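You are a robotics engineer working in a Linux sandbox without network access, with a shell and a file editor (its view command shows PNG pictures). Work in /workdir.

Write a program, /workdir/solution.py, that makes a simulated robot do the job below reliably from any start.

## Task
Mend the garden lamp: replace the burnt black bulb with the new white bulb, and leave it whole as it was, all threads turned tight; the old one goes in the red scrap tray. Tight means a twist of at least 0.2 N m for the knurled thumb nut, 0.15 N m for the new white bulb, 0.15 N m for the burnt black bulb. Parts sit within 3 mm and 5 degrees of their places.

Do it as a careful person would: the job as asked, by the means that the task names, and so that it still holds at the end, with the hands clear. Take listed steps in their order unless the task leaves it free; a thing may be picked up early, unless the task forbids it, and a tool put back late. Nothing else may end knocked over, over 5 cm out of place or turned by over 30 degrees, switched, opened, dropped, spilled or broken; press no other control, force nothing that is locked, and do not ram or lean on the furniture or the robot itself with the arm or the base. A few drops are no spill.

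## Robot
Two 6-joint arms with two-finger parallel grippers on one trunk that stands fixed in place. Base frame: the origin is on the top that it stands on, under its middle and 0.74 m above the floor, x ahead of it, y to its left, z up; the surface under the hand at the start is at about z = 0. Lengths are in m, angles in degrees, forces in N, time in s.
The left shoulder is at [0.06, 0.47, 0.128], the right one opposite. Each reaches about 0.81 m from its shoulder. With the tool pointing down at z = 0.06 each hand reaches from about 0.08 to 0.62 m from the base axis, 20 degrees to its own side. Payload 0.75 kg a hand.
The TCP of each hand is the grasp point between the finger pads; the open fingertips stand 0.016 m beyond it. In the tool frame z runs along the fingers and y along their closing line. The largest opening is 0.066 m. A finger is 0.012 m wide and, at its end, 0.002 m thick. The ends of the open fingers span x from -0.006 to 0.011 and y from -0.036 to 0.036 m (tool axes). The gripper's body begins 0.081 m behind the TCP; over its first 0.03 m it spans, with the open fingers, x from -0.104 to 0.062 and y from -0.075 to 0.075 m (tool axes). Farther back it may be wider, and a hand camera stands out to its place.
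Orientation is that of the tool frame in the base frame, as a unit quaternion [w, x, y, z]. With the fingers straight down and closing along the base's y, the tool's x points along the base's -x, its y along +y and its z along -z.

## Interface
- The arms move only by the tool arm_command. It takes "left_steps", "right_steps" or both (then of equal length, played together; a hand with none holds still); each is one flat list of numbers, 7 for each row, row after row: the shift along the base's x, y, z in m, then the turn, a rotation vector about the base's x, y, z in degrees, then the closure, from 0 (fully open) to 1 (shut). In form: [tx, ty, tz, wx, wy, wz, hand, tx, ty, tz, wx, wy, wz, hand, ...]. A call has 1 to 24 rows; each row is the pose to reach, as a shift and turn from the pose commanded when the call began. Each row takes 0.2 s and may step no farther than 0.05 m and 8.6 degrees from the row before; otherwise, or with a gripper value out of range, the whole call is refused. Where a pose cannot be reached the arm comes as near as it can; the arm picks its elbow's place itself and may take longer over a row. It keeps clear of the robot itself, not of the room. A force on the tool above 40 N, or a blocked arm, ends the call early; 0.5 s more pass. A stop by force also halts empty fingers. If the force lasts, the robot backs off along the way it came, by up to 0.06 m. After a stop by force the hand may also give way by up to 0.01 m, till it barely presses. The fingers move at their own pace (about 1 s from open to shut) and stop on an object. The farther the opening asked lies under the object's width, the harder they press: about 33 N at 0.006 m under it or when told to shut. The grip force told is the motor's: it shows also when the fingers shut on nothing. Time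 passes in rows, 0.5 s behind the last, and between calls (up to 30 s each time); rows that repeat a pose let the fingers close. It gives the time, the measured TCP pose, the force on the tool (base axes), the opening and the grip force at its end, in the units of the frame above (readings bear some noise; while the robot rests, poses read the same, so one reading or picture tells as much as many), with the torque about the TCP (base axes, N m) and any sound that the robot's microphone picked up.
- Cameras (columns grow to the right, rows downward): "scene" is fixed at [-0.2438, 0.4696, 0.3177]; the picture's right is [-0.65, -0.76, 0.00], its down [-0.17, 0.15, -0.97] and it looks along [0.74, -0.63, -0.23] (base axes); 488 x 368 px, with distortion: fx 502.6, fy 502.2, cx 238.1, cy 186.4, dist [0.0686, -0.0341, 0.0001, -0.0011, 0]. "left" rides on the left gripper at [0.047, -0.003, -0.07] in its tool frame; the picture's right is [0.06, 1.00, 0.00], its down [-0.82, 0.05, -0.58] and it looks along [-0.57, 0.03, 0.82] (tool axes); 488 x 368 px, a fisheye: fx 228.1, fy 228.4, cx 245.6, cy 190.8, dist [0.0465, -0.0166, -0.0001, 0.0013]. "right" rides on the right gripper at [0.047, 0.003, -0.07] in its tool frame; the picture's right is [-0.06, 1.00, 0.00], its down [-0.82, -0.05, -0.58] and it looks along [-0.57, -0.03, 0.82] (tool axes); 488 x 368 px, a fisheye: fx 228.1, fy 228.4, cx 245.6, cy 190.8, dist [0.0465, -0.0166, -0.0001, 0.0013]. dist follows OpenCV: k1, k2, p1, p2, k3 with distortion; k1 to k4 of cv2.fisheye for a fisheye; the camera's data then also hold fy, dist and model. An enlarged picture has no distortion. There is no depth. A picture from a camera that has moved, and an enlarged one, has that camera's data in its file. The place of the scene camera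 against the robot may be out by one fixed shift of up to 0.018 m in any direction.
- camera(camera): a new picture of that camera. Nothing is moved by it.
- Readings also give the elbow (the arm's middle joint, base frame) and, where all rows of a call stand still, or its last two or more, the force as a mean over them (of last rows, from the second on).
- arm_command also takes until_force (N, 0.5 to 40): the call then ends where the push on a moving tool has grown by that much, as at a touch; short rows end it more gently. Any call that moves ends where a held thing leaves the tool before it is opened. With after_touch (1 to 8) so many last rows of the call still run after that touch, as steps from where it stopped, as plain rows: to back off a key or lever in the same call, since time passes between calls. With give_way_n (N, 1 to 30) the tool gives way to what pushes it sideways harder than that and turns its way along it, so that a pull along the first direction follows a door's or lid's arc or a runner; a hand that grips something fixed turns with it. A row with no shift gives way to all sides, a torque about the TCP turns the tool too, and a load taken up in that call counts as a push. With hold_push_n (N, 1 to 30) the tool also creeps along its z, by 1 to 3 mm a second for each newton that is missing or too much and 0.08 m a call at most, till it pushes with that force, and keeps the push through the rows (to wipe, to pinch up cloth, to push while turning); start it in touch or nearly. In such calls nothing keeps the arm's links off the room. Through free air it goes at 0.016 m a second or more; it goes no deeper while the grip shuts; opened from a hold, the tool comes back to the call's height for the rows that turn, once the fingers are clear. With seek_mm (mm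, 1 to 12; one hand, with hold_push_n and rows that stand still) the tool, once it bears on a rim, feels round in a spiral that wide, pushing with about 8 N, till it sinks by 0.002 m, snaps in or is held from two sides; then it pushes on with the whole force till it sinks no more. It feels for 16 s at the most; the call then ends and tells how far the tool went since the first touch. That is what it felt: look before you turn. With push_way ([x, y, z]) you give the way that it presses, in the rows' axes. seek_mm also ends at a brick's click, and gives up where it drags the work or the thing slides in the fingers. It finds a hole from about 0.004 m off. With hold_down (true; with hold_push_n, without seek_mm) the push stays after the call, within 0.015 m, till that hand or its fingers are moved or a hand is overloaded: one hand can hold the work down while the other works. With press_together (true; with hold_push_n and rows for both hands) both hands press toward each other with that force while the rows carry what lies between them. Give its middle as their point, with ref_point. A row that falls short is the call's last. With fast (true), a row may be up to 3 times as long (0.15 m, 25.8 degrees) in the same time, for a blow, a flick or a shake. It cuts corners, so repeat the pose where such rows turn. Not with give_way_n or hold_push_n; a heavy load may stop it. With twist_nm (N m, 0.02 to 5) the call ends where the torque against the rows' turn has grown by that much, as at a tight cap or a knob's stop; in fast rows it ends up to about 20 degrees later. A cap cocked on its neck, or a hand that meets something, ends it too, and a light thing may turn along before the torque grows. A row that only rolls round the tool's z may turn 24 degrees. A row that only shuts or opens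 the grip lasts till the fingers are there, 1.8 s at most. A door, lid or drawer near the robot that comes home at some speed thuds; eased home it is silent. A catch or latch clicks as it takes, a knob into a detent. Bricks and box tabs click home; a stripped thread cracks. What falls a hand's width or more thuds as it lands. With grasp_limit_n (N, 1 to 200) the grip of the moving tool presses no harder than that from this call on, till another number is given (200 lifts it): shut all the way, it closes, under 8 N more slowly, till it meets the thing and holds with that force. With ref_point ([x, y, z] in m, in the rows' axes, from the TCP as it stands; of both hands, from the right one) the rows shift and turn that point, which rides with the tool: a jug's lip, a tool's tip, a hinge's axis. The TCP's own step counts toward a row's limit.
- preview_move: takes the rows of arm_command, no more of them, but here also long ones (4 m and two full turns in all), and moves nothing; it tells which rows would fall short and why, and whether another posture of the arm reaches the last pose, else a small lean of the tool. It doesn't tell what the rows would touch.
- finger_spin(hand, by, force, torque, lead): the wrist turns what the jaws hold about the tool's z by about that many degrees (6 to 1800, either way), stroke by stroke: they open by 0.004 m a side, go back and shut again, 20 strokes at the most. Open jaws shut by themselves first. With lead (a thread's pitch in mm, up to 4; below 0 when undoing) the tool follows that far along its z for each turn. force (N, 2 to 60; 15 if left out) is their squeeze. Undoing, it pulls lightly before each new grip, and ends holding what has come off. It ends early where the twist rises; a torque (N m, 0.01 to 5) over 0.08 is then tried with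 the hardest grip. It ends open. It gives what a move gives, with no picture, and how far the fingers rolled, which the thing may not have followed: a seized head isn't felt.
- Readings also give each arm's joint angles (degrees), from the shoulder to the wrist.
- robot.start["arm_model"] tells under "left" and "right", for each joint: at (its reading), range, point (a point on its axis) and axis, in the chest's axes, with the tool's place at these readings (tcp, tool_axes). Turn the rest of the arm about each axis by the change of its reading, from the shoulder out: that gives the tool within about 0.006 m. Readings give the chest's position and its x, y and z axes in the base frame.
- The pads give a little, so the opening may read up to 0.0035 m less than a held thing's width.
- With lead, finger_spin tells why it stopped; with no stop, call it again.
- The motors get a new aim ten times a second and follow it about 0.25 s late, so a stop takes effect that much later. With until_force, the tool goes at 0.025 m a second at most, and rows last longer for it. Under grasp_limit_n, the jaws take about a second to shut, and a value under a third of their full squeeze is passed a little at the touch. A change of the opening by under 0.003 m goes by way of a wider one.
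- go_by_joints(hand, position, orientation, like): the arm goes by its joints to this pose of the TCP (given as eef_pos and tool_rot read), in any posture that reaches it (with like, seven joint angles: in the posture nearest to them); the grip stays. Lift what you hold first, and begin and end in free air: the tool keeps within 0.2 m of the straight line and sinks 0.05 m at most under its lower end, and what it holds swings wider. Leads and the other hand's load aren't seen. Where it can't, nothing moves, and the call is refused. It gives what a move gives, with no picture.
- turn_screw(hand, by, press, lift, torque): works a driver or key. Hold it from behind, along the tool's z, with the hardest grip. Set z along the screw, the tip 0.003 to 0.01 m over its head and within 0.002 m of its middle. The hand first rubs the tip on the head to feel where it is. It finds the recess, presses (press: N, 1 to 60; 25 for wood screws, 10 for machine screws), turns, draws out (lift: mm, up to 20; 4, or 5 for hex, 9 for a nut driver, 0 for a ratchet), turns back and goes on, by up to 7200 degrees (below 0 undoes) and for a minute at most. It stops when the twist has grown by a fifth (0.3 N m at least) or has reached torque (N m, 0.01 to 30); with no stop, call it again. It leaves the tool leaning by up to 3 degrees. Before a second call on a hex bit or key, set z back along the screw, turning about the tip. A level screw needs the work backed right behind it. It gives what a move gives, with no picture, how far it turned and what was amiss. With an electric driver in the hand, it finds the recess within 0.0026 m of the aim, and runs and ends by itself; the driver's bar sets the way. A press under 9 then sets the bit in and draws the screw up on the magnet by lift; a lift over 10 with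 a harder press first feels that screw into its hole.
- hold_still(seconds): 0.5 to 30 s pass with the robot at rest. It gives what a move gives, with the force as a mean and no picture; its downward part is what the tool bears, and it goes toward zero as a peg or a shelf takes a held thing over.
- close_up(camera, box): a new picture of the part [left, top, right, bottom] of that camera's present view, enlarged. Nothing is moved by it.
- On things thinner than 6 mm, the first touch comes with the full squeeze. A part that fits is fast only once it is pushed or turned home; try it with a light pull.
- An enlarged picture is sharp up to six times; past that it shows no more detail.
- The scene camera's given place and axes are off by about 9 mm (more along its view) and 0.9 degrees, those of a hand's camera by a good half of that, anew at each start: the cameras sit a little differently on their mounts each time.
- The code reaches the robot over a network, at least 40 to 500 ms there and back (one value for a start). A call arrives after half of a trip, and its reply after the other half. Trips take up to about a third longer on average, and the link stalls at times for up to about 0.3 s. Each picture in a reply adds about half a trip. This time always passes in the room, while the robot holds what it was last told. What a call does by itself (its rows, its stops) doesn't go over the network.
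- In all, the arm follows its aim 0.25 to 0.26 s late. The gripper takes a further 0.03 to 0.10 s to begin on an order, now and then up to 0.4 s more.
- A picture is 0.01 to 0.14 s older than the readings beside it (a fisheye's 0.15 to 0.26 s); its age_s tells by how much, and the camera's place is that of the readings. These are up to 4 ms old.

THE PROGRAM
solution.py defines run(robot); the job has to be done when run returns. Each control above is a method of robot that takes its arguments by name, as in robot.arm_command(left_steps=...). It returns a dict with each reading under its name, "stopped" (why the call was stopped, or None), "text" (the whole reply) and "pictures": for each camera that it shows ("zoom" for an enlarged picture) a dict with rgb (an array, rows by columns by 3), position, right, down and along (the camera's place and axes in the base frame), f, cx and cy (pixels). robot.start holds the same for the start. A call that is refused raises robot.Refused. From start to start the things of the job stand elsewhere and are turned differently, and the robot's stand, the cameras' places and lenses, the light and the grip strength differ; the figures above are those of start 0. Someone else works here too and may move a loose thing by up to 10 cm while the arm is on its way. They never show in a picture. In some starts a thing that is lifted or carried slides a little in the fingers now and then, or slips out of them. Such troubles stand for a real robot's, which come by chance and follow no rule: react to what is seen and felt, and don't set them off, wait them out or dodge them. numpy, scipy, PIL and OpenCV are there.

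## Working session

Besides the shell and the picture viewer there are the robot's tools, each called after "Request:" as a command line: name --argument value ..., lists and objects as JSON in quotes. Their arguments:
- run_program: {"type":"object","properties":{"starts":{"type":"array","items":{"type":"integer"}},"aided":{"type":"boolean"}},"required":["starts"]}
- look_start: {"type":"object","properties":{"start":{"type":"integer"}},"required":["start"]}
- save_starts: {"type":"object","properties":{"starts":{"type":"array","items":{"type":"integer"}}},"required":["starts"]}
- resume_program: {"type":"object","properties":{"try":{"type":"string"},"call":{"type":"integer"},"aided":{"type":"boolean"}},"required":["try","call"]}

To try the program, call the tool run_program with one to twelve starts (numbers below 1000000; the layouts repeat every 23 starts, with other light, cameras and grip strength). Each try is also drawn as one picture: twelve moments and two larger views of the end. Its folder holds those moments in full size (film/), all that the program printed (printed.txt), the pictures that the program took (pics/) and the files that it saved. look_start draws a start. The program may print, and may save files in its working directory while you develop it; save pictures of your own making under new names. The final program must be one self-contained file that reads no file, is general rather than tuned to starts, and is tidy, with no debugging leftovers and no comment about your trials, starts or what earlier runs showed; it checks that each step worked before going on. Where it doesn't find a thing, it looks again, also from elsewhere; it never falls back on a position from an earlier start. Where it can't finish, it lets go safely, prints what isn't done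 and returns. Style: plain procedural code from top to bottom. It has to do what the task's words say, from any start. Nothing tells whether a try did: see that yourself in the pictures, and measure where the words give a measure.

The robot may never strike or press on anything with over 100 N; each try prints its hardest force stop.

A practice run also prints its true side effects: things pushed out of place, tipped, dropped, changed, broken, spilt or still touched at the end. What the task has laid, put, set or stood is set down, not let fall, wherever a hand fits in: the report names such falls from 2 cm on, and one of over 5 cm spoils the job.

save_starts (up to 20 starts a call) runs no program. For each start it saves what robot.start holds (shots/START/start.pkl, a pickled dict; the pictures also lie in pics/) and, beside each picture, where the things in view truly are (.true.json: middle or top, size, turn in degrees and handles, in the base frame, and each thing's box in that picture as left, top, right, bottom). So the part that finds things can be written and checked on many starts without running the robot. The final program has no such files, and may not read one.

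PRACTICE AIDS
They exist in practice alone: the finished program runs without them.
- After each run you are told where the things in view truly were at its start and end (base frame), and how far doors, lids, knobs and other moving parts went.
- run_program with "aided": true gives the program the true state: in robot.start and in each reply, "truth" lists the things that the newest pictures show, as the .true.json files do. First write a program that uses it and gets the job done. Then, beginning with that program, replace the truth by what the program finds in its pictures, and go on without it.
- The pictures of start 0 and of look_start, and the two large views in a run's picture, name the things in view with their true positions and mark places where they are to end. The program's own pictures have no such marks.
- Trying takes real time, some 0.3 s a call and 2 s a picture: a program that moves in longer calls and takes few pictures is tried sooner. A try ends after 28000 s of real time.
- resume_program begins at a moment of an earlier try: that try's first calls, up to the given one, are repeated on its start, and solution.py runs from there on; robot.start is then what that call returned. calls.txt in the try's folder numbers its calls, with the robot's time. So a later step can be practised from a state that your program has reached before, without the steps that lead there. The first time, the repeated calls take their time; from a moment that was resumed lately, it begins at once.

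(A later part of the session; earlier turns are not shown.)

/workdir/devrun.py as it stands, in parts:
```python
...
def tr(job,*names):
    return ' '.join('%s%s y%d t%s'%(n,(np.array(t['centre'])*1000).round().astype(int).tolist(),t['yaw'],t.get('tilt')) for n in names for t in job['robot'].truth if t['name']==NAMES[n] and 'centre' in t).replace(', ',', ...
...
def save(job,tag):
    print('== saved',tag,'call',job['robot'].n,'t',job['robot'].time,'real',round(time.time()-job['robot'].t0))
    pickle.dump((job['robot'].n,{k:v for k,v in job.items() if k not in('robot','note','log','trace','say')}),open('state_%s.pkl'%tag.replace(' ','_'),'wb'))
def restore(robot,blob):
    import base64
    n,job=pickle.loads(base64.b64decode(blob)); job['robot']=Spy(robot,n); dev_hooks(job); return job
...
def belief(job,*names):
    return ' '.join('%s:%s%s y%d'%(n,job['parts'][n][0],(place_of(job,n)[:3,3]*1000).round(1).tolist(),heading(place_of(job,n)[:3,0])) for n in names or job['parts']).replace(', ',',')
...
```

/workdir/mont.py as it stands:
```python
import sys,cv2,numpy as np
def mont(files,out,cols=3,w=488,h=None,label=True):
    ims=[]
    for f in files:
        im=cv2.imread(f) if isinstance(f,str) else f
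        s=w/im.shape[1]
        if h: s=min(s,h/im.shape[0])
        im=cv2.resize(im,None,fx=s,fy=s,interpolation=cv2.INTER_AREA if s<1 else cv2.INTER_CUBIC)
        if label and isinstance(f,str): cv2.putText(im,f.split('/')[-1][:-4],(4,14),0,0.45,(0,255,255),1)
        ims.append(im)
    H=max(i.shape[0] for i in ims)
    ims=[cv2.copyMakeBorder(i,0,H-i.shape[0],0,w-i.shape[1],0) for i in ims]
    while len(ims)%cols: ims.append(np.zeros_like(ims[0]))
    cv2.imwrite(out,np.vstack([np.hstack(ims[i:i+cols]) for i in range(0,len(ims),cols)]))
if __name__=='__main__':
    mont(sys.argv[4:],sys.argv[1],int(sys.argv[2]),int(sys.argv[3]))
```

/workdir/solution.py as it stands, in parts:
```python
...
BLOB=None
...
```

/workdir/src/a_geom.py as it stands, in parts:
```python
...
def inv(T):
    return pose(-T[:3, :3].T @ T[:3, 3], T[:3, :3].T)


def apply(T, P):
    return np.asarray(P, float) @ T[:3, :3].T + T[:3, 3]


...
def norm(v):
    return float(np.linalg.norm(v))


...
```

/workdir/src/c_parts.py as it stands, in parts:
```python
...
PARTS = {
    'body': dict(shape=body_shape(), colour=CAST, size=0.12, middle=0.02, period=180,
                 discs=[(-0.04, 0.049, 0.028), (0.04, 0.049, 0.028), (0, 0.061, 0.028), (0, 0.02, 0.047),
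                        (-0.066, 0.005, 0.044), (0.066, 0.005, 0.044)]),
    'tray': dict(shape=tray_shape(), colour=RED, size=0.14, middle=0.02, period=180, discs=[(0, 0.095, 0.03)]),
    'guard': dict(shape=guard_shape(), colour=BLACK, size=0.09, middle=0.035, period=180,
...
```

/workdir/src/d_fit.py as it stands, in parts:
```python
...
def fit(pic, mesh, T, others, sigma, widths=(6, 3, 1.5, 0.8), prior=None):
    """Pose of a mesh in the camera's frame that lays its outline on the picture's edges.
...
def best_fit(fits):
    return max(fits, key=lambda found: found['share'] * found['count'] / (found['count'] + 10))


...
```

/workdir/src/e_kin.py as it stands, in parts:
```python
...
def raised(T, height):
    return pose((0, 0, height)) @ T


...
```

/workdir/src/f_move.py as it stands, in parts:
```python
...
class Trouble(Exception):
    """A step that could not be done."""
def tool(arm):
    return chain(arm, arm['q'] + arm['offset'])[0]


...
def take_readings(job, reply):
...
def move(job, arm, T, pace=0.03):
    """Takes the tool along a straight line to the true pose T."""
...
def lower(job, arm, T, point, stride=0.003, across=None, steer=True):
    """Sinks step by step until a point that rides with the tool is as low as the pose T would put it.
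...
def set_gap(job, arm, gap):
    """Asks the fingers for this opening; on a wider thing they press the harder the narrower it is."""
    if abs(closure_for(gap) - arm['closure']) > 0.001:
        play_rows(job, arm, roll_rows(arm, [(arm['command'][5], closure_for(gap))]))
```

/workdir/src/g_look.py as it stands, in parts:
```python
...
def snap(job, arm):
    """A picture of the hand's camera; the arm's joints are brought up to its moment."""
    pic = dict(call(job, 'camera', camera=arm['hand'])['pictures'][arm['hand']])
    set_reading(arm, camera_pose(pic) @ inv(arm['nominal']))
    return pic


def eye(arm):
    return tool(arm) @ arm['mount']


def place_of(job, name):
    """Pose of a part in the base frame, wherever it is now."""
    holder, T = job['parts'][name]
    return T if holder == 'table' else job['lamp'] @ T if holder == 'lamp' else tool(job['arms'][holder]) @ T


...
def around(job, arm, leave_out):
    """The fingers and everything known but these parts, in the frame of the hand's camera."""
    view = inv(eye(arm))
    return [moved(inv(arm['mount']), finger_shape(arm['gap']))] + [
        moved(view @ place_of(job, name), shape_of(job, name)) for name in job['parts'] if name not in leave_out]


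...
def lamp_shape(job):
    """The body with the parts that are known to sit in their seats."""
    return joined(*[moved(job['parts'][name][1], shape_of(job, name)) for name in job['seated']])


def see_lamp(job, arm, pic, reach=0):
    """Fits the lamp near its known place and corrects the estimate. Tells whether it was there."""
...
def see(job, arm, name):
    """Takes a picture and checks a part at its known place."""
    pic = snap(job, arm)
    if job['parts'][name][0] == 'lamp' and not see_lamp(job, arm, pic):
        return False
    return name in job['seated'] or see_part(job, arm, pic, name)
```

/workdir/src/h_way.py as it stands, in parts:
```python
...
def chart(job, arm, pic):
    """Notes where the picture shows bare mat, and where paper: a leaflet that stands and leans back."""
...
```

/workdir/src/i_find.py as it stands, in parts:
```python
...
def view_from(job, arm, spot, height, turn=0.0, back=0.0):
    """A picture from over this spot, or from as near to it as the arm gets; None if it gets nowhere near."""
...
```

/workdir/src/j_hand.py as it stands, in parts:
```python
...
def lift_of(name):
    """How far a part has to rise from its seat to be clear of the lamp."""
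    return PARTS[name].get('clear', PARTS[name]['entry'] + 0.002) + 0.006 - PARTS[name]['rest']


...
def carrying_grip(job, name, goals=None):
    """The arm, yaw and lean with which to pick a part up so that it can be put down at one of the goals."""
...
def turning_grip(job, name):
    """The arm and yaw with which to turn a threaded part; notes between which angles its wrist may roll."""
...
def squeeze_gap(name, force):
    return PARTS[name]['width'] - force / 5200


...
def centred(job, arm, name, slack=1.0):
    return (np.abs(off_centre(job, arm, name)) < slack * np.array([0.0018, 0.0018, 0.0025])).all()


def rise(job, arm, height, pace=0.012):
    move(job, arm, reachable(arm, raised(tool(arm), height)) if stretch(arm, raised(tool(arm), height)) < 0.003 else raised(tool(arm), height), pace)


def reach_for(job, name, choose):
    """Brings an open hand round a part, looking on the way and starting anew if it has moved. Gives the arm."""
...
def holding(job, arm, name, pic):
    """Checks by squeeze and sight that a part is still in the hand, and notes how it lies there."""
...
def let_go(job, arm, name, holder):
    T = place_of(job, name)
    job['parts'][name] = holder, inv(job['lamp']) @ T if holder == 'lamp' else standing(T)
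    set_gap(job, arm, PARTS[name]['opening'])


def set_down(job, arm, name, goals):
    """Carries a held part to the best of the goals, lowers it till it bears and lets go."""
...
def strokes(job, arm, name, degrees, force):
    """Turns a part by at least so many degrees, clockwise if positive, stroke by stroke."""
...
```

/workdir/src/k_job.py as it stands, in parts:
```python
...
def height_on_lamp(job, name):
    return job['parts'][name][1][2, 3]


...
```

```bash
cd /workdir && cat src/j_hand.py src/k_job.py exp.py devrun.py build.sh
```

```text
# ---------------------------------------------------------------- choosing grips

LEANS = (0, 9, 18, 27, 36)


def yaw_of(T):
    return heading(T[:3, 1]) - 90


def grip_pose(name, T, yaw, lean):
    """The tool's pose that grips a part whose pose is T."""
    R = upright(yaw, lean)
    return pose(apply(T, (0, 0, PARTS[name]['grip'])) - R @ PARTS[name]['pad'], R)


def placing(held, foot, yaw):
    """The tool's pose, at this yaw, that stands a held part upright with its foot at this point."""
    return pose(foot, rot_z(yaw - yaw_of(inv(held)))) @ inv(held)


def lift_of(name):
    """How far a part has to rise from its seat to be clear of the lamp."""
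    return PARTS[name].get('clear', PARTS[name]['entry'] + 0.002) + 0.006 - PARTS[name]['rest']


def lamp_parts(job):
    return [name for name, (holder, _) in job['parts'].items() if holder == 'lamp']


def pose_cost(job, arm, T, name, lift, at_lamp):
    """How awkward it is to work on a part with the tool at T and to rise from there; inf if it cannot be done."""
    spare = stretch(arm, raised(T, lift))
    q = joints_for(arm, T) if spare > 0.005 else None
    if q is None:
        return np.inf
    discs = discs_of(job, [name, 'tray'] + (lamp_parts(job) if at_lamp else []))
    room = clearance(job, apply(T, hand_points(PARTS[name]['opening'])), discs)
    if room < 0.002:
        return np.inf
    return (abs(q[5]) / 170)**2 + 3 * max(0, 1 - room / 0.025) + 2 * max(0, 1 - spare / 0.025) + 2 * max(0, 1 - q[4] / 40)


def facing_lamp(job, name):
    """Yaws at which the fingers fit beside the guard at a nut, each with its departure from the best."""
    yaw = heading(-PARTS[name]['x'] * job['lamp'][:3, 0])
    return [(yaw + off, off) for off in (0, -8, 8, -16, 16)]


def all_round(arm, p):
    return [(bearing(arm, p) + off, 0) for off in range(-150, 151, 30)]


def seat_poses(job, arm, name, held):
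    """Tool poses that would put a held part loose on its seat, each with a cost."""
    seat = job['lamp'] @ on_lamp(name, 'rest')
    if 'pitch' not in PARTS[name]:
        poses = [(seat @ pose(R=rot_z(a)) @ inv(held), 30 * bool(a)) for a in (0, 180)]
    else:
        yaws = facing_lamp(job, name) if 'x' in PARTS[name] else all_round(arm, seat[:3, 3])
        poses = [(placing(held, seat[:3, 3], yaw), abs(off) / 10) for yaw, off in yaws]
    return [(cost + pose_cost(job, arm, T, name, lift_of(name), True), T) for T, cost in poses]


def tray_poses(job, arm, name, held):
    """Tool poses that would lay a held bulb in the tray, leaning, with its tip on the floor; each with a cost."""
    centre, poses = place_of(job, 'tray')[:3, 3], []
    for yaw, _ in all_round(arm, centre):
        out = rot_z(yaw)
        T = placing(held, centre + 0.02 * out[:, 0] + (0, 0, 0.004), yaw)
        foot = apply(T, held[:3, 3])
        T = pose(foot, spin(out[:, 1], -max(0, 40 - np.degrees(np.arccos(-T[2, 2]))))) @ pose(-foot) @ T
        poses.append((pose_cost(job, arm, T, name, 0.04, False), T))
    return poses


def table_poses(job, arm, name, held):
    """Tool poses that would stand a held part on bare mat, clear of all else and near the lamp; each with a cost."""
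    part, discs = PARTS[name], discs_of(job, [])
    radius, top = max(abs(x) + r for x, r, _ in part['discs']), max(top for _, _, top in part['discs'])
    bare = ndimage.distance_transform_edt(np.pad(job['free'], 1))[1:-1, 1:-1] * CELL - radius
    apart = (np.linalg.norm(CELLS[:, :, None, :2] - discs[:, :2], axis=-1) - discs[:, 2]).min(-1) - radius
    reach = np.linalg.norm(CELLS - arm['point'][1] * (1, 1, 0), axis=-1)
    cost = (np.linalg.norm(CELLS[..., :2] - tool(arm)[:2, 3], axis=-1) / 0.1 + 3 * np.maximum(0, 1 - bare / 0.03)
            + 5 * np.maximum(0, 1 - apart / (0.06 if top > 0.05 else 0.045)) + np.maximum(0, abs(reach - 0.37) - 0.1) / 0.03)
    cost[(bare < 0.005) | (apart < 0.012) | (CELLS[..., 0] < 0.1)] = np.inf
    poses = []
    for _ in range(6):
        best = np.unravel_index(np.argmin(cost), cost.shape)
        for yaw, _ in all_round(arm, CELLS[best]):
            T = placing(held, CELLS[best], yaw)
            turn = abs(wrap(yaw - yaw_of(tool(arm)))) / 360
            poses.append((cost[best] + turn + pose_cost(job, arm, T, name, 0.05, False), T))
        cost[np.linalg.norm(CELLS - CELLS[best], axis=-1) < 0.04] = np.inf
    return poses


def cheapest(options, failure):
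    best = min(options, key=lambda option: option[0], default=[np.inf])
    if best[0] == np.inf:
        raise Trouble(failure)
    return best


def carrying_grip(job, name, goals=None):
    """The arm, yaw and lean with which to pick a part up so that it can be put down at one of the goals."""
    T, at_lamp, options = place_of(job, name), job['parts'][name][0] == 'lamp', []
    for lean in LEANS:
        for arm in job['arms'].values():
            if name == 'guard':
                yaws = [(heading(T[:3, 0]) + a, 15 * (a % 180 == 0)) for a in (0, 90, 180, 270)]
            else:
                yaws = facing_lamp(job, name) if at_lamp and 'x' in PARTS[name] else all_round(arm, T[:3, 3])
            onward = None
            for yaw, off in yaws:
                G = grip_pose(name, standing(T), yaw, lean)
                cost = pose_cost(job, arm, G, name, lift_of(name) if at_lamp else 0.01, at_lamp)
                if cost < np.inf and goals and (onward is None or 'pitch' not in PARTS[name]):
                    onward = min(c for c, _ in goals(job, arm, name, inv(G) @ standing(T)))
                away = min(1, norm(tool(arm)[:3, 3] - G[:3, 3]) / 0.3)
                options.append((cost + (onward or 0) + abs(off) / 10 + lean / 6 + away, arm, yaw, lean))
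        if min(option[0] for option in options) < (lean + 9) / 6:
            break
    return cheapest(options, 'no arm can carry the %s' % name)[1:]


def turning_grip(job, name):
    """The arm and yaw with which to turn a threaded part; notes between which angles its wrist may roll."""
    T, options = standing(place_of(job, name)), []
    nut, gap = 'x' in PARTS[name], PARTS[name]['opening']
    for arm in job['arms'].values():
        for yaw, off in facing_lamp(job, name) if nut else all_round(arm, T[:3, 3]):
            G = grip_pose(name, job['lamp'] @ on_lamp(name, 'rest'), yaw, 0)
            cost = pose_cost(job, arm, G, name, 0.004, True)
            if cost < np.inf:
                middle, (least, most) = joints_for(arm, G)[5] + off, arm['range'][5] + (3, -3)
                half = 23.5 if nut else 47
                low = max(least, middle - half - 6, min(middle - half, most - 2 * half))
                high = min(most, middle + half + 6, low + 2 * half)
                discs = discs_of(job, lamp_parts(job))
                room = min(clearance(job, apply(G @ pose(R=rot_z(a)), hand_points(gap)), discs) for a in np.linspace(-half, half, 5))
                away = min(1, norm(tool(arm)[:3, 3] - G[:3, 3]) / 0.3)
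                cost += 3 * (2 * half / (high - low) - 1) + abs(off) / 10 + away + 9 * max(0, 1 - room / 0.015)
                options.append((cost, arm, yaw, (low, high)))
    _, arm, yaw, arm['window'] = cheapest(options, 'no arm can turn the %s' % name)
    return arm, yaw, 0


# ---------------------------------------------------------------- handling parts

def squeeze_gap(name, force):
    return PARTS[name]['width'] - force / 5200


def off_centre(job, arm, name):
    """Where the part's gripping point lies from its place between the pads, in the tool's frame."""
    return apply(inv(tool(arm)) @ place_of(job, name), (0, 0, PARTS[name]['grip'])) - PARTS[name]['pad']


def centred(job, arm, name, slack=1.0):
    return (np.abs(off_centre(job, arm, name)) < slack * np.array([0.0018, 0.0018, 0.0025])).all()


def rise(job, arm, height, pace=0.012):
    move(job, arm, reachable(arm, raised(tool(arm), height)) if stretch(arm, raised(tool(arm), height)) < 0.003 else raised(tool(arm), height), pace)


def reach_for(job, name, choose):
    """Brings an open hand round a part, looking on the way and starting anew if it has moved. Gives the arm."""
    part = PARTS[name]
    over = max(top for _, _, top in part['discs']) - part['grip'] + 0.016 - part['pad'][2] + 0.008
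    for attempt in range(6):
        arm, yaw, lean = choose()
        planned = place_of(job, name)

        def aim(height=0.0):
            return raised(grip_pose(name, standing(place_of(job, name)), yaw, lean), height)

        def still_there():
            if not see(job, arm, name):
                find(job, 'body' if job['parts'][name][0] == 'lamp' else name)
            shift = twist(planned, place_of(job, name))
            return norm(shift[:3]) < 0.015 and abs(shift[5]) < 0.1

        use(job, arm)
        away = twist(tool(arm), aim())
        if norm(away[:2]) > 0.006 or abs(away[2]) > over + 0.02 or norm(away[3:5]) > 0.1:
            travel(job, arm, reachable(arm, at_height(aim(), max(HIGH, aim(over + 0.015)[2, 3]))))
            set_gap(job, arm, part['opening'])
            if not still_there():
                continue
            move(job, arm, reachable(arm, aim(over + 0.012)), 0.022)
            lower(job, arm, reachable(arm, aim(over)), part['pad'], 0.006, 0.0015)
        else:
            set_gap(job, arm, part['opening'])
            play_rows(job, arm, roll_rows(arm, [(joints_for(arm, aim())[5], arm['closure'])]))
        for trial in range(3):
            if not still_there():
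                break
            if centred(job, arm, name, 1 + 0.3 * trial):
                return arm
            if tool(arm)[2, 3] < aim(0.005)[2, 3]:
                rise(job, arm, 0.01)
            lower(job, arm, aim(), part['pad'], 0.005, 0.0012)
    raise Trouble('the hand could not be brought round the %s' % name)


def holding(job, arm, name, pic):
    """Checks by squeeze and sight that a part is still in the hand, and notes how it lies there."""
    if arm['squeeze'] > 2 and arm['gap'] > PARTS[name]['width'] - 0.012 and see_part(job, arm, pic, name):
        return
    T = place_of(job, name)
    job['parts'][name] = 'table', pose((*T[:2, 3], 0), standing(T)[:3, :3])
    raise Trouble('the %s has left the hand' % name)


def pick(job, name, goals=None):
    """Grips a loose part and lifts it clear. Gives the arm."""
    arm = reach_for(job, name, lambda: carrying_grip(job, name, goals))
    at_lamp = job['parts'][name][0] == 'lamp'
    set_gap(job, arm, squeeze_gap(name, PARTS[name]['force']))
    job['parts'][name] = arm['hand'], inv(tool(arm)) @ place_of(job, name)
    job['seated'] = [n for n in job['seated'] if n != name]
    rise(job, arm, lift_of(name) if at_lamp else 0.015, 0.006)
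    pic = snap(job, arm)
    holding(job, arm, name, pic)
    chart(job, arm, pic)
    return arm


def let_go(job, arm, name, holder):
    T = place_of(job, name)
    job['parts'][name] = holder, inv(job['lamp']) @ T if holder == 'lamp' else standing(T)
    set_gap(job, arm, PARTS[name]['opening'])


def set_down(job, arm, name, goals):
    """Carries a held part to the best of the goals, lowers it till it bears and lets go."""
    _, T = cheapest(goals(job, arm, name, job['parts'][name][1]), 'there is no room for the %s' % name)
    foot = apply(T, job['parts'][name][1][:3, 3])
    travel(job, arm, raised(T, 0.04))
    holding(job, arm, name, snap(job, arm))
    point = job['parts'][name][1][:3, 3]
    T = pose(foot - apply(T, point)) @ T
    move(job, arm, raised(T, 0.018), 0.012)
    lower(job, arm, raised(T, -0.006), point, 0.003, steer=False)
    job['trace'](arm, None)
    let_go(job, arm, name, 'table')


def roll(job, arm, plan):
    if not play_rows(job, arm, roll_rows(arm, plan)):
        raise Trouble('the %s hand was stopped while turning' % arm['hand'])


def strokes(job, arm, name, degrees, force):
    """Turns a part by at least so many degrees, clockwise if positive, stroke by stroke."""
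    start, end = arm['window'] if degrees > 0 else arm['window'][::-1]
    shut, loose = closure_for(squeeze_gap(name, force)), closure_for(PARTS[name]['width'] + 0.007)
    stroke = [(end, shut), (end, shut), (start, loose), (start, loose)]
    roll(job, arm, [(arm['command'][5], loose), (start, loose)])
    count, most = int(abs(degrees / (end - start))) + 1, 24 // (2 * int(abs(end - start) / 23.8) + 4)
    for first in range(0, count, most):
        roll(job, arm, stroke * min(most, count - first))
    roll(job, arm, [((start + end) / 2, loose)])


# ---------------------------------------------------------------- the job

def new_job(robot):
    start, seated = robot.start, ['body', 'guard', 'glass', 'nut a', 'nut b']
    job = {'robot': robot, 'arms': {hand: make_arm(start, hand) for hand in SLOT}, 'x': np.zeros(len(SPREAD)),
           'P': np.diag(SPREAD**2), 'lamp': pose((0.3, 0, -1)), 'seated': seated,
           'parts': {name: ('lamp', pose() if name == 'body' else on_lamp(name, 'seat')) for name in seated + ['old bulb']},
           'hill': np.zeros(CELLS.shape[:2]), **{key: np.zeros(CELLS.shape[:2], bool) for key in ('free', 'mat', 'paper')}}
    job['note'] = job['log'] = job['trace'] = job['say'] = lambda *a: None
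    take_readings(job, start)
    for hand, arm in job['arms'].items():
        nominal = inv(read_pose(start, hand)) @ camera_pose(start['pictures'][hand])
        arm.update(nominal=nominal, mount=nominal, offset=np.zeros(6), slack=np.zeros(6), closure=0.0)
        set_aim(arm, chain(arm, arm['q'])[0])
    return job


def height_on_lamp(job, name):
    return job['parts'][name][1][2, 3]


def unscrew(job, name):
    """Turns a part until it lies loose at the start of its thread."""
    part = PARTS[name]
    arm = reach_for(job, name, lambda: turning_grip(job, name))
    job['seated'] = [n for n in job['seated'] if n != name]
    strokes(job, arm, name, -100, part['force'])
    for attempt in range(8):
        if not see(job, arm, name):
            raise Trouble('the %s is not where it should be' % name)
        left = (part['rest'] - height_on_lamp(job, name)) / part['pitch'] * 360
        job['say']('unscrew', name, left)
        if not centred(job, arm, name, 1.5):
            arm = reach_for(job, name, lambda: turning_grip(job, name))
        strokes(job, arm, name, -np.clip(left + 150, 180, 1100), 9)
        job['parts'][name] = 'lamp', raised(job['parts'][name][1], np.clip(left, 0, 1100) / 360 * part['pitch'])
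        if left < 900:
            return
    raise Trouble('the %s does not come undone' % name)
def run(robot):
    robot=Spy(robot); job=new_job(robot); dev_hooks(job)
    survey(job); show_map(job,'a'); print(job['x']); print(belief(job,'body','new bulb','tray')); save(job,'survey')
    job['verbose']=1
    for n in ('nut a','nut b'):
        unscrew(job,n); print(belief(job,n),tr(job,'nut')); save(job,n+' loose')
        arm=pick(job,n); print(belief(job,n),tr(job,'nut'))
        set_down(job,arm,n,table_poses); print(belief(job,n)); rise(job,arm,0.04); see(job,arm,n); print(belief(job,n),tr(job,'nut')); save(job,n+' off')
        job['verbose']=0


import pickle, time, os
np.set_printoptions(suppress=True,precision=1,linewidth=170)
class Spy:
    def __init__(s,robot,n=0): s.r=robot; s.start=robot.start; s.Refused=robot.Refused; s.n=n; s.truth=robot.start.get('truth',[]); s.t0=time.time(); s.time=0
    def __getattr__(s,name):
        def f(**kw):
            r=getattr(s.r,name)(**kw); s.n+=1
            if 'truth' in r: s.truth=r['truth']
            s.time=r.get('time',s.time)
            extra=[l for l in r['text'].split('\n') if not l.startswith(('left_','right_','chest','time','taken')) and 'joints allow' not in l and 'f, cx and cy' not in l]
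            if extra or r['stopped']: print('   #%d %s:'%(s.n,name),' | '.join(extra)[:330], '' if not r['stopped'] else 'STOP '+str(r['stopped'])[:40])
            return r
        return f
NAMES={'body':'cast lamp body','guard':'wire lamp guard','glass':'lamp glass','nut':'knurled thumb nut','old':'burnt black bulb','new':'new white bulb','tray':'red scrap tray'}
def tr(job,*names):
    return ' '.join('%s%s y%d t%s'%(n,(np.array(t['centre'])*1000).round().astype(int).tolist(),t['yaw'],t.get('tilt')) for n in names for t in job['robot'].truth if t['name']==NAMES[n] and 'centre' in t).replace(', ',',')
def dev_hooks(job):
    def note(tag,arm,pic,shape,found,others):
        n=job['robot'].n
        im=cv2.resize(pic['rgb'][:,:,::-1],None,fx=2,fy=2,interpolation=cv2.INTER_CUBIC)
        L=outline(pic,shape,found['T'],others,2.5)
        cols=[(0,0,0),(255,255,0),(255,0,255),(0,255,255),(0,0,255),(255,128,0),(0,128,255),(0,255,0),(0,0,0)]
        for p,m in zip(L['uv'],L['material']):
            q=np.round(2*p+0.5).astype(int); im[q[1]:q[1]+2,q[0]:q[0]+2]=cols[m]
        cv2.putText(im,'%d %s %.2f %d'%(n,tag,found['share'],found['count']),(10,30),0,0.9,(255,255,255),2)
        if job.get('verbose'): print('    fit #%d %s %.2f %d'%(n,tag,found['share'],found['count']))
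        cv2.imwrite('o%04d_%s.jpg'%(n,tag.replace(' ','')),im,[1,85])
        rec=dict(tag=tag,n=n,hand=arm['hand'],pic={k:v for k,v in pic.items() if k not in('float','soft','rgb')},T=found['T'],share=found['share'],count=found['count'],eye=eye(arm),mount=arm['mount'],gap=arm['gap'],parts=dict(job['parts']),seated=list(job['seated']),lamp=job.get('lamp'),q=arm['q'].copy(),truth=job['robot'].truth,png=cv2.imencode('.png',pic['rgb'])[1])
        pickle.dump(rec,open('fits.pkl','ab'))
    job['note']=note
    def log(arm,before,goal): pickle.dump((job['robot'].n,arm['hand'],before.copy(),goal.copy(),arm['q'].copy(),arm['command'].copy()),open('moves.pkl','ab'))
    job['log']=log
    def trace(arm,e):
        if job.get('verbose') and e is not None: print('      lower',np.round(np.r_[e[:3]*1000,np.degrees(e[3:])],1).tolist())
    job['trace']=trace
    job['say']=lambda *a: print('  ',*[round(v,4) if isinstance(v,float) else v for v in a],'#%d t%.0f'%(job['robot'].n,job['robot'].time))
def save(job,tag):
    print('== saved',tag,'call',job['robot'].n,'t',job['robot'].time,'real',round(time.time()-job['robot'].t0))
    pickle.dump((job['robot'].n,{k:v for k,v in job.items() if k not in('robot','note','log','trace','say')}),open('state_%s.pkl'%tag.replace(' ','_'),'wb'))
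def restore(robot,blob):
    import base64
    n,job=pickle.loads(base64.b64decode(blob)); job['robot']=Spy(robot,n); dev_hooks(job); return job
def rel(job,arm):
    T=inv(job['lamp'])@tool(arm); return '%s tilt %s'%(T[:3,3]*1000,np.degrees(T[:2,2]))
def belief(job,*names):
    return ' '.join('%s:%s%s y%d'%(n,job['parts'][n][0],(place_of(job,n)[:3,3]*1000).round(1).tolist(),heading(place_of(job,n)[:3,0])) for n in names or job['parts']).replace(', ',',')
def show_map(job,tag):
    im=np.zeros(CELLS.shape,np.uint8); im[job['mat']]=(0,90,0); im[job['free']]=(0,200,0); im[job['paper']&~job['mat']]=(255,255,255); im[...,2]=np.maximum(im[...,2],job['hill']*900)
    im=cv2.resize(im.transpose(1,0,2)[::-1],None,fx=5,fy=5,interpolation=cv2.INTER_NEAREST)
    for x,y,r,t in discs_of(job,[]): cv2.circle(im,(int(x*500+2),int((0.59-y)*500+2)),int(r*500),(0,255,255),1)
    cv2.imwrite('map_%s.png'%tag,im)
#!/bin/bash
# build.sh exp.py [state.pkl]
cd /workdir; cat src/[a-y]_*.py devrun.py > solution.py
if [ -n "$2" ]; then echo "BLOB='$(base64 -w0 $2)'" >> solution.py; else echo "BLOB=None" >> solution.py; fi
cat $1 >> solution.py; python3 -m py_compile solution.py
```

```bash
cd /workdir && ls runs/019_start0 | head -80 && cat runs/019_start0/printed.txt | cut -c1-260 && tail -30 runs/019_start0/calls.txt | cut -c1-200
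```

```text
calls.txt
film
film.png
fits.pkl
map_a.png
moves.pkl
o0000_searchbody.jpg
o0005_lamp.jpg
o0008_lamp.jpg
o0012_lamp.jpg
o0015_lamp.jpg
o0018_searchnewbulb.jpg
o0018_searchtray.jpg
o0030_lamp.jpg
o0033_lamp.jpg
o0036_lamp.jpg
o0039_lamp.jpg
o0056_lamp.jpg
o0061_lamp.jpg
o0065_lamp.jpg
o0069_lamp.jpg
o0069_nuta.jpg
o0081_lamp.jpg
o0081_nuta.jpg
o0084_lamp.jpg
o0084_nuta.jpg
o0089_lamp.jpg
o0089_nuta.jpg
o0104_lamp.jpg
o0104_nuta.jpg
o0107_lamp.jpg
o0107_nuta.jpg
o0111_lamp.jpg
o0111_nuta.jpg
o0120_lamp.jpg
o0120_nuta.jpg
o0124_lamp.jpg
o0124_nuta.jpg
o0127_nuta.jpg
pics
printed.txt
solution.py
state_nut_a_loose.pkl
state_survey.pkl
[  -1.3   -0.3    0.4    3.     1.     3.    -0.2   -0.4    0.1   -4.5   -4.7    5.7   -2.3   -0.6    0.4    6.2    0.9   -5.1   -0.1    0.    -0.     1.    -0.4    1.8
  363.8 -106.4   57.3]
body:lamp[363.7,-106.5,-0.2] y57 new bulb:table[149.6,59.8,2.7] y0 tray:table[304.8,-313.4,3.2] y-90
== saved survey call 51 t 74.0 real 98
    fit #56 lamp 0.85 458
      lower [-0.5, -0.6, -15.3, -0.5, 0.3, -0.1]
      lower [-0.3, -0.1, -9.0, -0.3, 0.2, -0.1]
      lower [-0.1, 0.2, -3.8, 0.2, -0.1, -0.4]
      lower [0.3, 0.5, 2.4, 0.7, -0.5, -0.1]
    fit #61 lamp 0.79 575
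      lower [0.1, 0.5, -16.9, 0.5, -0.6, -0.1]
      lower [-2.2, -1.5, -10.3, -0.1, 0.1, 0.2]
      lower [0.3, 1.1, -3.8, 0.4, -0.3, 0.3]
      lower [0.3, 0.6, -0.5, 0.3, -0.2, 0.1]
    fit #65 lamp 0.83 521
    fit #69 lamp 0.75 350
    fit #69 nut a 0.91 104
   unscrew nut a 1833.1739 #69 t100
    fit #81 lamp 0.81 339
    fit #81 nut a 0.93 109
   unscrew nut a 1086.8695 #81 t148
    fit #84 lamp 0.79 380
    fit #84 nut a 0.90 108
      lower [-0.3, 2.0, -5.9, 0.7, -0.4, 0.3]
      lower [-0.1, 0.4, -2.7, 0.5, -0.2, 0.1]
      lower [-0.6, -0.7, -0.8, 0.2, 0.0, 0.0]
      lower [0.9, 1.0, 3.5, 0.5, -0.2, -0.0]
    fit #89 lamp 0.80 404
    fit #89 nut a 0.92 102
    fit #104 lamp 0.76 332
    fit #104 nut a 0.88 111
   unscrew nut a 177.7516 #104 t219
    fit #107 lamp 0.77 379
    fit #107 nut a 0.92 113
      lower [0.1, 1.5, -4.5, 0.7, -0.3, 0.1]
      lower [-0.3, 0.7, -0.7, 0.4, -0.1, 0.3]
      lower [-0.3, 0.6, -0.6, 0.4, -0.0, 0.1]
    fit #111 lamp 0.78 427
    fit #111 nut a 0.94 101
nut a:lamp[399.4,-47.2,38.2] y58 nut[398,-51,46] y56 t0 nut[330,-163,40] y-121 t0
== saved nut a loose call 117 t 247.9 real 398
    fit #120 lamp 0.77 404
    fit #120 nut a 0.90 104
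      lower [0.3, 0.0, -11.2, 0.0, 0.0, -0.0]
      lower [0.4, 0.6, -5.6, 0.2, 0.0, -0.1]
      lower [-0.1, -0.3, -0.5, 0.3, -0.0, -0.1]
    fit #124 lamp 0.77 426
    fit #124 nut a 0.91 100
    fit #127 nut a 0.77 94
nut a:right[397.7,-50.6,45.4] y58 nut[397,-53,53] y55 t3 nut[329,-165,40] y-121 t3
   #129 arm_command: stops so far: 1, the hardest at 40 N | stopped in row 4 (right hand): the force on the tool passed its limit at 40 N (the readings are from after the stop); the commanded pose is now the measured one STOP stopped in row 4 (right hand): the
Traceback (most recent call last):
  File "solution.py", line 1404, in run
    set_down(job,arm,n,table_poses); print(belief(job,n)); rise(job,arm,0.04); see(job,arm,n); print(belief(job,n),tr(job,'nut')); save(job,n+' off')
    ~~~~~~~~^^^^^^^^^^^^^^^^^^^^^^^
  File "solution.py", line 1277, in set_down
    travel(job, arm, raised(T, 0.04))
    ~~~~~~^^^^^^^^^^^^^^^^^^^^^^^^^^^
  File "solution.py", line 905, in travel
    move(job, arm, P, 0.022 if name else 0.035)
    ~~~~^^^^^^^^^^^^^^^^^^^^^^^^^^^^^^^^^^^^^^^
  File "solution.py", line 611, in move
    raise Trouble('the %s arm was stopped on its way' % arm['hand'])
<run_path>.Trouble: the right arm was stopped on its way
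100 211.0 s arm_command
101 216.4 s arm_command
102 218.3 s arm_command
103 219.1 s arm_command
104 219.2 s camera
105 221.4 s arm_command
106 222.3 s arm_command
107 222.4 s camera
108 224.0 s arm_command
109 225.2 s arm_command
110 226.2 s arm_command
111 226.3 s camera
112 227.8 s arm_command
113 233.2 s arm_command
114 238.7 s arm_command
115 244.1 s arm_command
116 247.1 s arm_command
117 247.9 s arm_command
118 249.3 s arm_command
119 250.1 s arm_command
120 250.2 s camera
121 251.7 s arm_command
122 253.0 s arm_command
123 254.2 s arm_command
124 254.3 s camera
125 255.8 s arm_command
126 257.0 s arm_command
127 257.1 s camera
128 259.2 s arm_command
129 260.5 s arm_command
```

```bash
cd /workdir && python3 mont.py v/m.png 2 800 runs/019_start0/o0069_lamp.jpg runs/019_start0/o0069_nuta.jpg runs/019_start0/o0124_lamp.jpg runs/019_start0/o0127_nuta.jpg && nproc && free -g
```

```text
2
               total        used        free      shared  buff/cache   available
Mem:               3           0           3           0           0           3
Swap:              0           0           0
```

View /workdir/v/m.png

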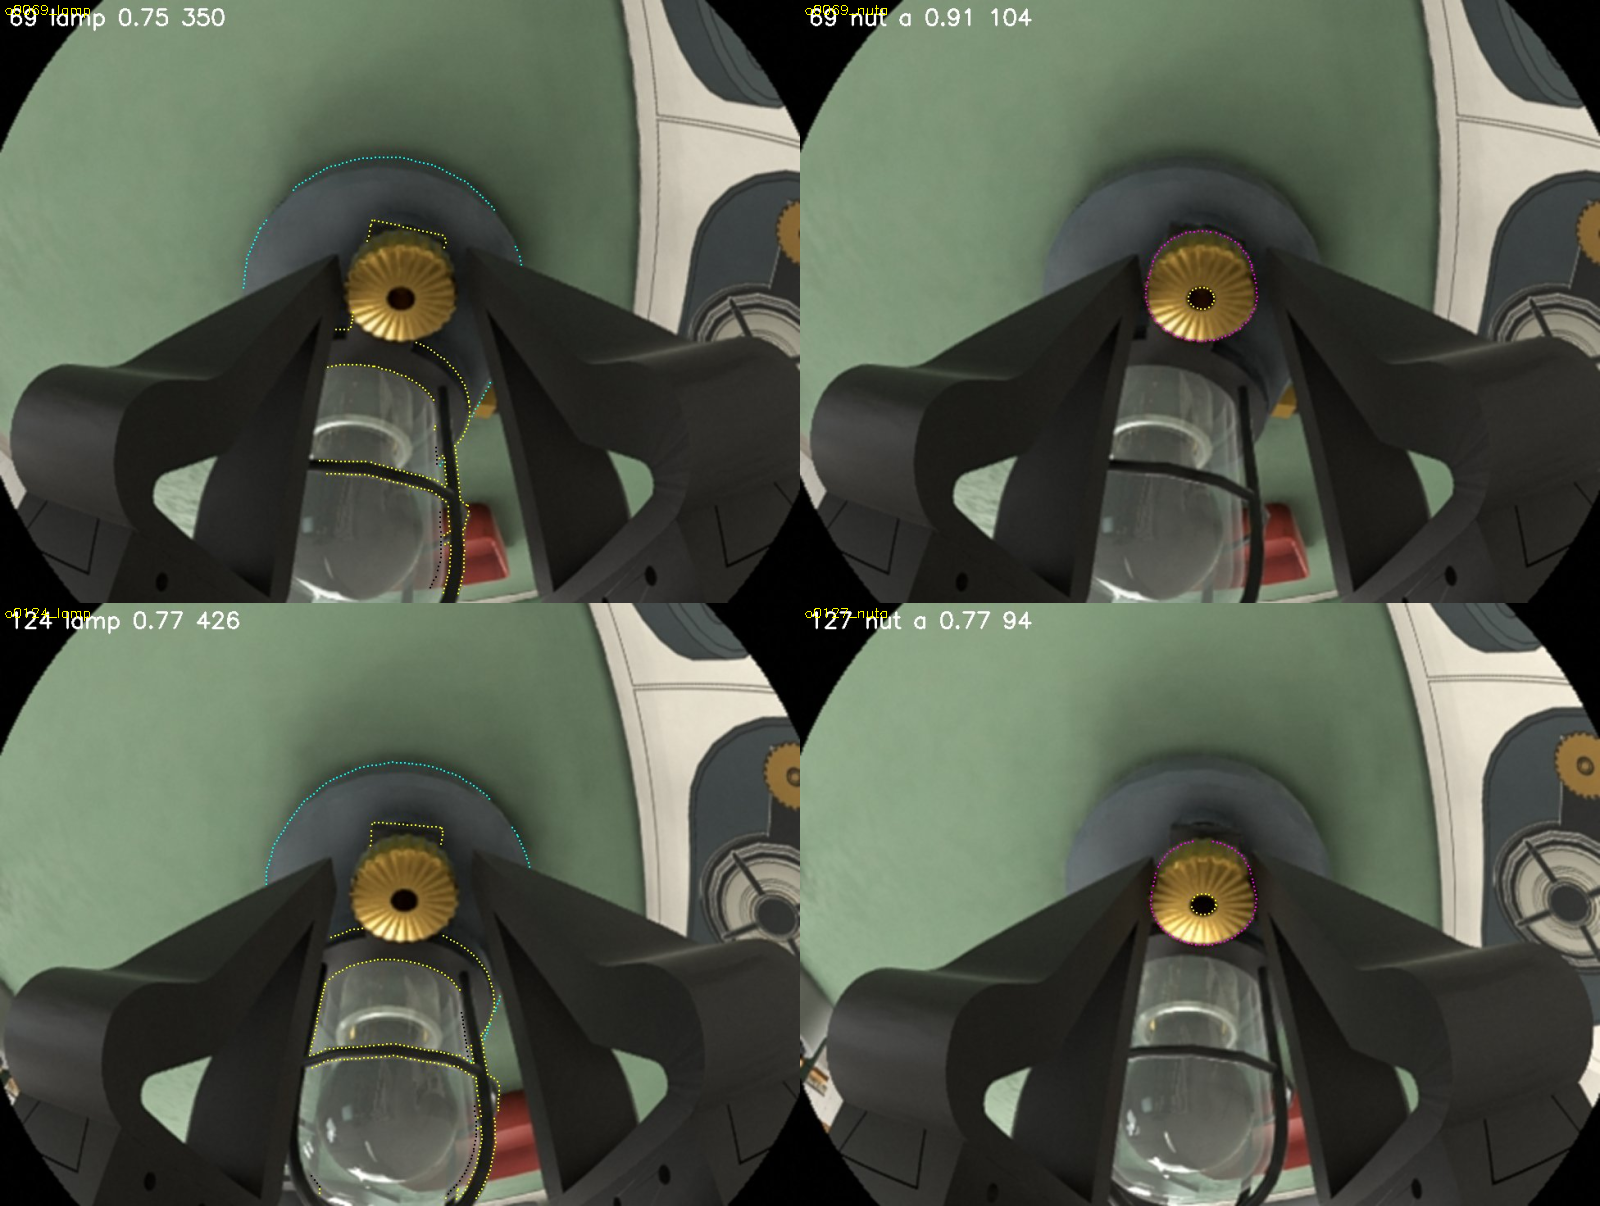

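```bash
cd /workdir && cat dev.py && python3 - <<'E'
import pickle,numpy as np
np.set_printoptions(suppress=True,precision=2,linewidth=200)
f=open('runs/019_start0/moves.pkl','rb')
while True:
    try: n,h,b,g,q,c=pickle.load(f)
    except EOFError: break
    if 56<n<70 or 82<n<92 or 105<n<130: print(n,'want',g-b,'got',q-b,'cmd-q',c-q)
E
sed -n 60,100p runs/019_start0/calls.txt | tr '\n' ';'
```

```text
import glob,pickle,numpy as np,cv2
for f in sorted(glob.glob('/workdir/src/[a-y]_*.py')): exec(compile(open(f).read(),f,'exec'),globals())
from mont import mont
def draw(pic,items,scale=2,crop=None):
    im=cv2.resize(pic['rgb'][:,:,::-1],None,fx=scale,fy=scale,interpolation=cv2.INTER_CUBIC)
    cols=[(0,0,0),(255,255,0),(255,0,255),(0,255,255),(0,0,255),(255,128,0),(0,128,255),(0,255,0),(0,0,0)]
    allp=[]
    for mesh,T,others in items:
        L=outline(pic,mesh,T,others,2.0 if scale>1.5 else 3)
        for p,m in zip(L['uv'],L['material']):
            q=np.round((p+0.5)*scale-0.5).astype(int); im[q[1],q[0]]=cols[m]; im[q[1],q[0]+1]=cols[m]; allp.append(q)
    if crop and allp:
        a=np.maximum(np.min(allp,0)-crop,0); b=np.max(allp,0)+crop
        im=im[a[1]:b[1],a[0]:b[0]]
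    return im
def tool_of(r,h):
    q=r[h+'_tool_rot']; return pose(r[h+'_eef_pos'],Rotation.from_quat([q[1],q[2],q[3],q[0]]).as_matrix())
def recs(run):
    out=[]; f=open('/workdir/runs/%s/fits.pkl'%run,'rb')
    while 1:
        try: r=pickle.load(f)
        except EOFError: break
        r['pic']['rgb']=cv2.imdecode(r['png'],1); out.append(r)
    return out
57 want [  0.02   0.13  14.49  -0.11 -15.21  -0.06] got [  0.01  -0.33  14.69  -0.08 -15.53  -0.21] cmd-q [-0.17 -0.04 -0.58 -0.18 -0.16 -0.17]
58 want [ 0.    0.54  0.19  0.   -0.14  0.  ] got [-0.    0.3   0.66 -0.03 -0.71 -0.01] cmd-q [-0.17  0.2  -1.05 -0.15  0.4  -0.16]
59 want [ 0.    0.5   0.24  0.   -0.35  0.  ] got [ 0.01  0.55  0.01 -0.05 -0.06 -0.27] cmd-q [-0.17  0.15 -0.81 -0.1   0.11  0.11]
60 want [ 0.    0.18  0.4   0.   -0.55  0.42] got [ 0.01  0.71 -0.1  -0.    0.03  0.3 ] cmd-q [-0.19 -0.38 -0.31 -0.1  -0.47  0.29]
62 want [ 0.04  0.12  1.08  0.   -1.45  0.  ] got [ 0.02  0.15  1.   -0.19 -2.09  0.31] cmd-q [ 0.12 -0.51 -0.03 -0.09 -0.02 -0.02]
63 want [ 0.07  0.    0.96  0.   -0.46  0.  ] got [ 0.04 -0.07  1.38 -0.02 -0.69  0.15] cmd-q [ 0.15 -0.44 -0.45 -0.08  0.2  -0.17]
64 want [ 0.04  0.19  0.38  0.   -0.84  0.  ] got [ 0.01  0.11  0.43  0.05 -0.7  -0.19] cmd-q [ 0.18 -0.37 -0.49 -0.13  0.07  0.02]
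85 want [ 0.   -0.46 -1.09 -0.    1.55  0.  ] got [-0.02 -1.02 -0.79 -0.18  1.43  0.06] cmd-q [-0.04 -2.03 -1.1   0.08  0.36 -0.23]
86 want [ 0.12  0.19  0.61  0.   -1.2   0.  ] got [ 0.12  0.18  0.28  0.01 -0.72 -0.08] cmd-q [ 0.1  -0.52 -0.11  0.07 -0.57 -0.16]
87 want [ 0.    0.    0.53  0.   -0.73  0.  ] got [ 0.04  0.05  0.28 -0.03 -0.69  0.  ] cmd-q [ 0.06 -0.57  0.14  0.09 -0.61 -0.16]
88 want [ 0.    0.    0.19  0.   -0.    0.  ] got [ 0.01 -0.04  0.91  0.   -0.51 -0.07] cmd-q [ 0.05 -0.53 -0.59  0.09 -0.1  -0.09]
108 want [-0.   -0.47 -1.07  0.    1.54 -0.  ] got [ 0.01 -0.78 -1.49 -0.17  2.1  -0.01] cmd-q [ 0.12 -2.3  -0.72  0.12 -0.04 -0.04]
109 want [ 0.06  0.15  0.58  0.   -1.1   0.  ] got [ 0.04  0.04  0.65 -0.03 -1.04  0.2 ] cmd-q [ 0.14 -0.69 -0.12  0.15 -0.55 -0.25]
110 want [ 0.    0.    0.14  0.   -0.29  0.  ] got [ 0.01  0.02 -0.01 -0.   -0.01 -0.15] cmd-q [ 0.13 -0.71  0.03  0.15 -0.82 -0.09]
121 want [-0.   -0.43 -1.15  0.    1.58 -0.  ] got [-0.01 -1.23 -0.7   0.03  1.52  0.43] cmd-q [ 0.16 -1.84 -1.35 -0.06  0.34  0.01]
122 want [ 0.    0.38  0.27  0.   -0.51  0.  ] got [ 0.    0.23  0.66 -0.08 -0.75 -0.05] cmd-q [ 0.16 -0.19 -1.08  0.02  0.14  0.06]
123 want [ 0.    0.4   0.24  0.   -0.63  0.  ] got [ 0.04  0.62 -0.17 -0.07 -0.3  -0.  ] cmd-q [ 0.12 -0.42 -0.67  0.09 -0.19  0.06]
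126 want [-0.   -0.51 -1.54  0.    2.05 -0.01] got [-0.05  0.11 -1.6  -0.01  2.6  -0.18] cmd-q [ 0.16 -2.64 -1.67  0.11 -0.14  0.21]
128 want [  0.     0.02 -16.13  -0.    16.11  -0.03] got [ -0.24   0.84 -15.52  -0.03  15.49   0.11] cmd-q [ 0.39 -1.54 -1.83  0.07  0.09 -0.31]
60 89.1 s arm_command;61 89.2 s camera;62 90.8 s arm_command;63 92.0 s arm_command;64 93.1 s arm_command;65 93.2 s camera;66 94.5 s arm_command;67 99.2 s arm_command;68 100.0 s arm_command;69 100.1 s camera;70 102.1 s arm_command;71 107.6 s arm_command;72 113.0 s arm_command;73 118.4 s arm_command;74 123.9 s arm_command;75 129.3 s arm_command;76 134.8 s arm_command;77 140.2 s arm_command;78 145.7 s arm_command;79 147.1 s arm_command;80 147.9 s arm_command;81 148.1 s camera;82 149.3 s arm_command;83 150.1 s arm_command;84 150.3 s camera;85 151.7 s arm_command;86 152.9 s arm_command;87 153.9 s arm_command;88 155.0 s arm_command;89 155.1 s camera;90 156.5 s arm_command;91 162.2 s arm_command;92 167.6 s arm_command;93 173.0 s arm_command;94 178.4 s arm_command;95 183.9 s arm_command;96 189.3 s arm_command;97 194.7 s arm_command;98 200.2 s arm_command;99 205.6 s arm_command;100 211.0 s arm_command;
```

```bash
cd /workdir && ls -ld --time-style=full-iso runs/* | awk '{print $7,$9}' | cut -c1-8,19- ; for d in runs/006*; do ls -l --time-style=full-iso $d | awk '{print $7,$9}' | head -8; tail -1 $d/calls.txt; done; grep -h "real" runs/006*/printed.txt | tail
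```

```text
20:05:38 runs/003_start0
20:11:33 runs/004_start0
20:57:29 runs/005_start0
21:56:49 runs/006_start1
21:56:40 runs/006_start24
22:05:43 runs/007_start11
22:05:50 runs/007_start19
22:06:11 runs/007_start2
22:19:16 runs/008_start0
22:26:03 runs/009_start0
22:30:45 runs/010_start0
22:35:28 runs/011_start0
22:41:31 runs/012_start0
23:04:35 runs/013_start0
23:07:13 runs/014_start0
23:10:29 runs/015_start0
23:14:53 runs/016_start0
23:20:15 runs/017_start0
23:23:06 runs/018_start0
00:07:06 runs/019_start0
 
00:00:00.000000000 calls.txt
21:56:33.383981630 data.pkl
21:56:49.623982224 film
00:00:00.000000000 film.png
21:56:30.919706664 pics
21:51:23.172004997 printed.txt
21:51:22.587672322 solution.py
218 269.6 s arm_command
 
00:00:00.000000000 calls.txt
21:56:24.099981291 data.pkl
21:56:40.431981888 film
00:00:00.000000000 film.png
21:56:21.570516752 pics
21:51:23.921423553 printed.txt
21:51:23.264132812 solution.py
218 238.9 s arm_command
```

```bash
cd /workdir
python3 - <<'E'
import re
p='/workdir/src/j_hand.py'; s=open(p).read()
old=s[s.index("def pick(job"):s.index("def let_go(")]
new='''def lamp_follows(job, arm, pic, before):
    """Whether the lamp has come along with the hand since the tool was at the pose before."""
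    shape, others = lamp_shape(job), around(job, arm, job['seated'])
    stayed, followed = inv(eye(arm)) @ job['lamp'], inv(before @ arm['mount']) @ job['lamp']
    found = best_fit(fit(pic, shape, T, others, [3, 3, 3, 4, 4, 4], (3, 1.5, 0.8)) for T in (stayed, followed))
    job['note']('follows', arm, pic, shape, found, others)
    near = apply(inv(job['lamp']), before[:3, 3]) * (1, 1, 0) + (0, 0, 0.03)
    risen = apply(eye(arm) @ found['T'], near)[2] - apply(job['lamp'], near)[2]
    job['say']('risen', risen, tool(arm)[2, 3] - before[2, 3])
    return risen > max(0.0025, 0.5 * (tool(arm)[2, 3] - before[2, 3]))


def pick(job, name, goals=None):
    """Grips a loose part and lifts it clear. Gives the arm, or None if a light pull shows that it is still fast."""
    arm, part = reach_for(job, name, lambda: carrying_grip(job, name, goals)), PARTS[name]
    at_lamp = job['parts'][name][0] == 'lamp'
    set_gap(job, arm, squeeze_gap(name, part['force']))
    before = tool(arm)
    job['parts'][name] = arm['hand'], inv(before) @ place_of(job, name)
    job['seated'] = [n for n in job['seated'] if n != name]
    if at_lamp and 'pitch' in part:
        move(job, arm, raised(before, 0.007), 0.003)
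        if lamp_follows(job, arm, snap(job, arm), before):
            lower(job, arm, before, part['pad'], steer=False)
            let_go(job, arm, name, 'lamp')
            return None
    move(job, arm, raised(before, lift_of(name) if at_lamp else 0.012), 0.006)
    pic = snap(job, arm)
    holding(job, arm, name, pic)
    chart(job, arm, pic)
    return arm


'''
s=s.replace(old,new)
open(p,'w').write(s)
p='/workdir/src/k_job.py'; s=open(p).read()
s=s[:s.index("def unscrew(")]+'''def turn_left(job, arm, name, level):
    """Looks at a threaded part and tells by how many degrees it is below one of its heights."""
    if not see(job, arm, name):
        raise Trouble('the %s is not where it should be' % name)
    return (PARTS[name][level] - height_on_lamp(job, name)) / PARTS[name]['pitch'] * 360


def unscrew(job, name):
    """Turns a part until it lies loose at the start of its thread."""
    part = PARTS[name]
    arm = reach_for(job, name, lambda: turning_grip(job, name))
    job['seated'] = [n for n in job['seated'] if n != name]
    strokes(job, arm, name, -100, part['force'])
    for attempt in range(8):
        left = turn_left(job, arm, name, 'rest')
        job['say']('unscrew', name, left)
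        if not centred(job, arm, name, (1.5, 1.5, 2.8)):
            arm = reach_for(job, name, lambda: turning_grip(job, name))
        needed = 1.3 * (max(left, 0) + 0.0008 / part['pitch'] * 360) + 90
        strokes(job, arm, name, -min(needed, 1500), 9)
        job['parts'][name] = 'lamp', raised(job['parts'][name][1], np.clip(left, 0, 1300) / 360 * part['pitch'])
        if needed < 1500:
            return
    raise Trouble('the %s does not come undone' % name)


def take_off(job, name, goals):
    for attempt in range(3):
        if 'pitch' in PARTS[name]:
            unscrew(job, name)
        arm = pick(job, name, goals)
        if arm is not None:
            return set_down(job, arm, name, goals)
    raise Trouble('the %s does not come off' % name)
'''
open(p,'w').write(s)
E
sed -i 's/< slack \* np.array(\[0.0018, 0.0018, 0.0025\])/< np.multiply(slack, [0.0018, 0.0018, 0.0025])/' src/j_hand.py
cat > exp.py <<'E'
def run(robot):
    job=restore(robot,BLOB); take_readings(job,robot.start); job['verbose']=1
    def after(n):
        arm=job['arms']['right'] if norm(tool(job['arms']['right'])[:3,3]-place_of(job,n)[:3,3])<0.15 else job['arms']['left']
        print(belief(job,n)); rise(job,arm,0.04); see(job,arm,n); print(belief(job,n,'body'),tr(job,n.split()[0],'body')); save(job,n+' off')
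    arm=pick(job,'nut a'); print('pick',arm is not None,belief(job,'nut a'),tr(job,'nut','body'))
    job['verbose']=0
    if arm is None: take_off(job,'nut a',table_poses)
    else: set_down(job,arm,'nut a',table_poses)
    after('nut a')
    take_off(job,'nut b',table_poses); after('nut b')
    job['verbose']=1
    take_off(job,'guard',table_poses); after('guard')
    print(tr(job,'glass','old'))
    arm=job['arms']['right']
    for turn,back,h in [(0,0.05,0.16),(70,0.06,0.16),(-70,0.06,0.16),(0,0.13,0.12)]:
        pic=view_from(job,arm,job['lamp'][:3,3],h,turn,back)
        if pic is not None: see_lamp(job,arm,pic)
    save(job,'looked')
E
./build.sh exp.py runs/019_start0/state_nut_a_loose.pkl
```

```text
(no output)
```

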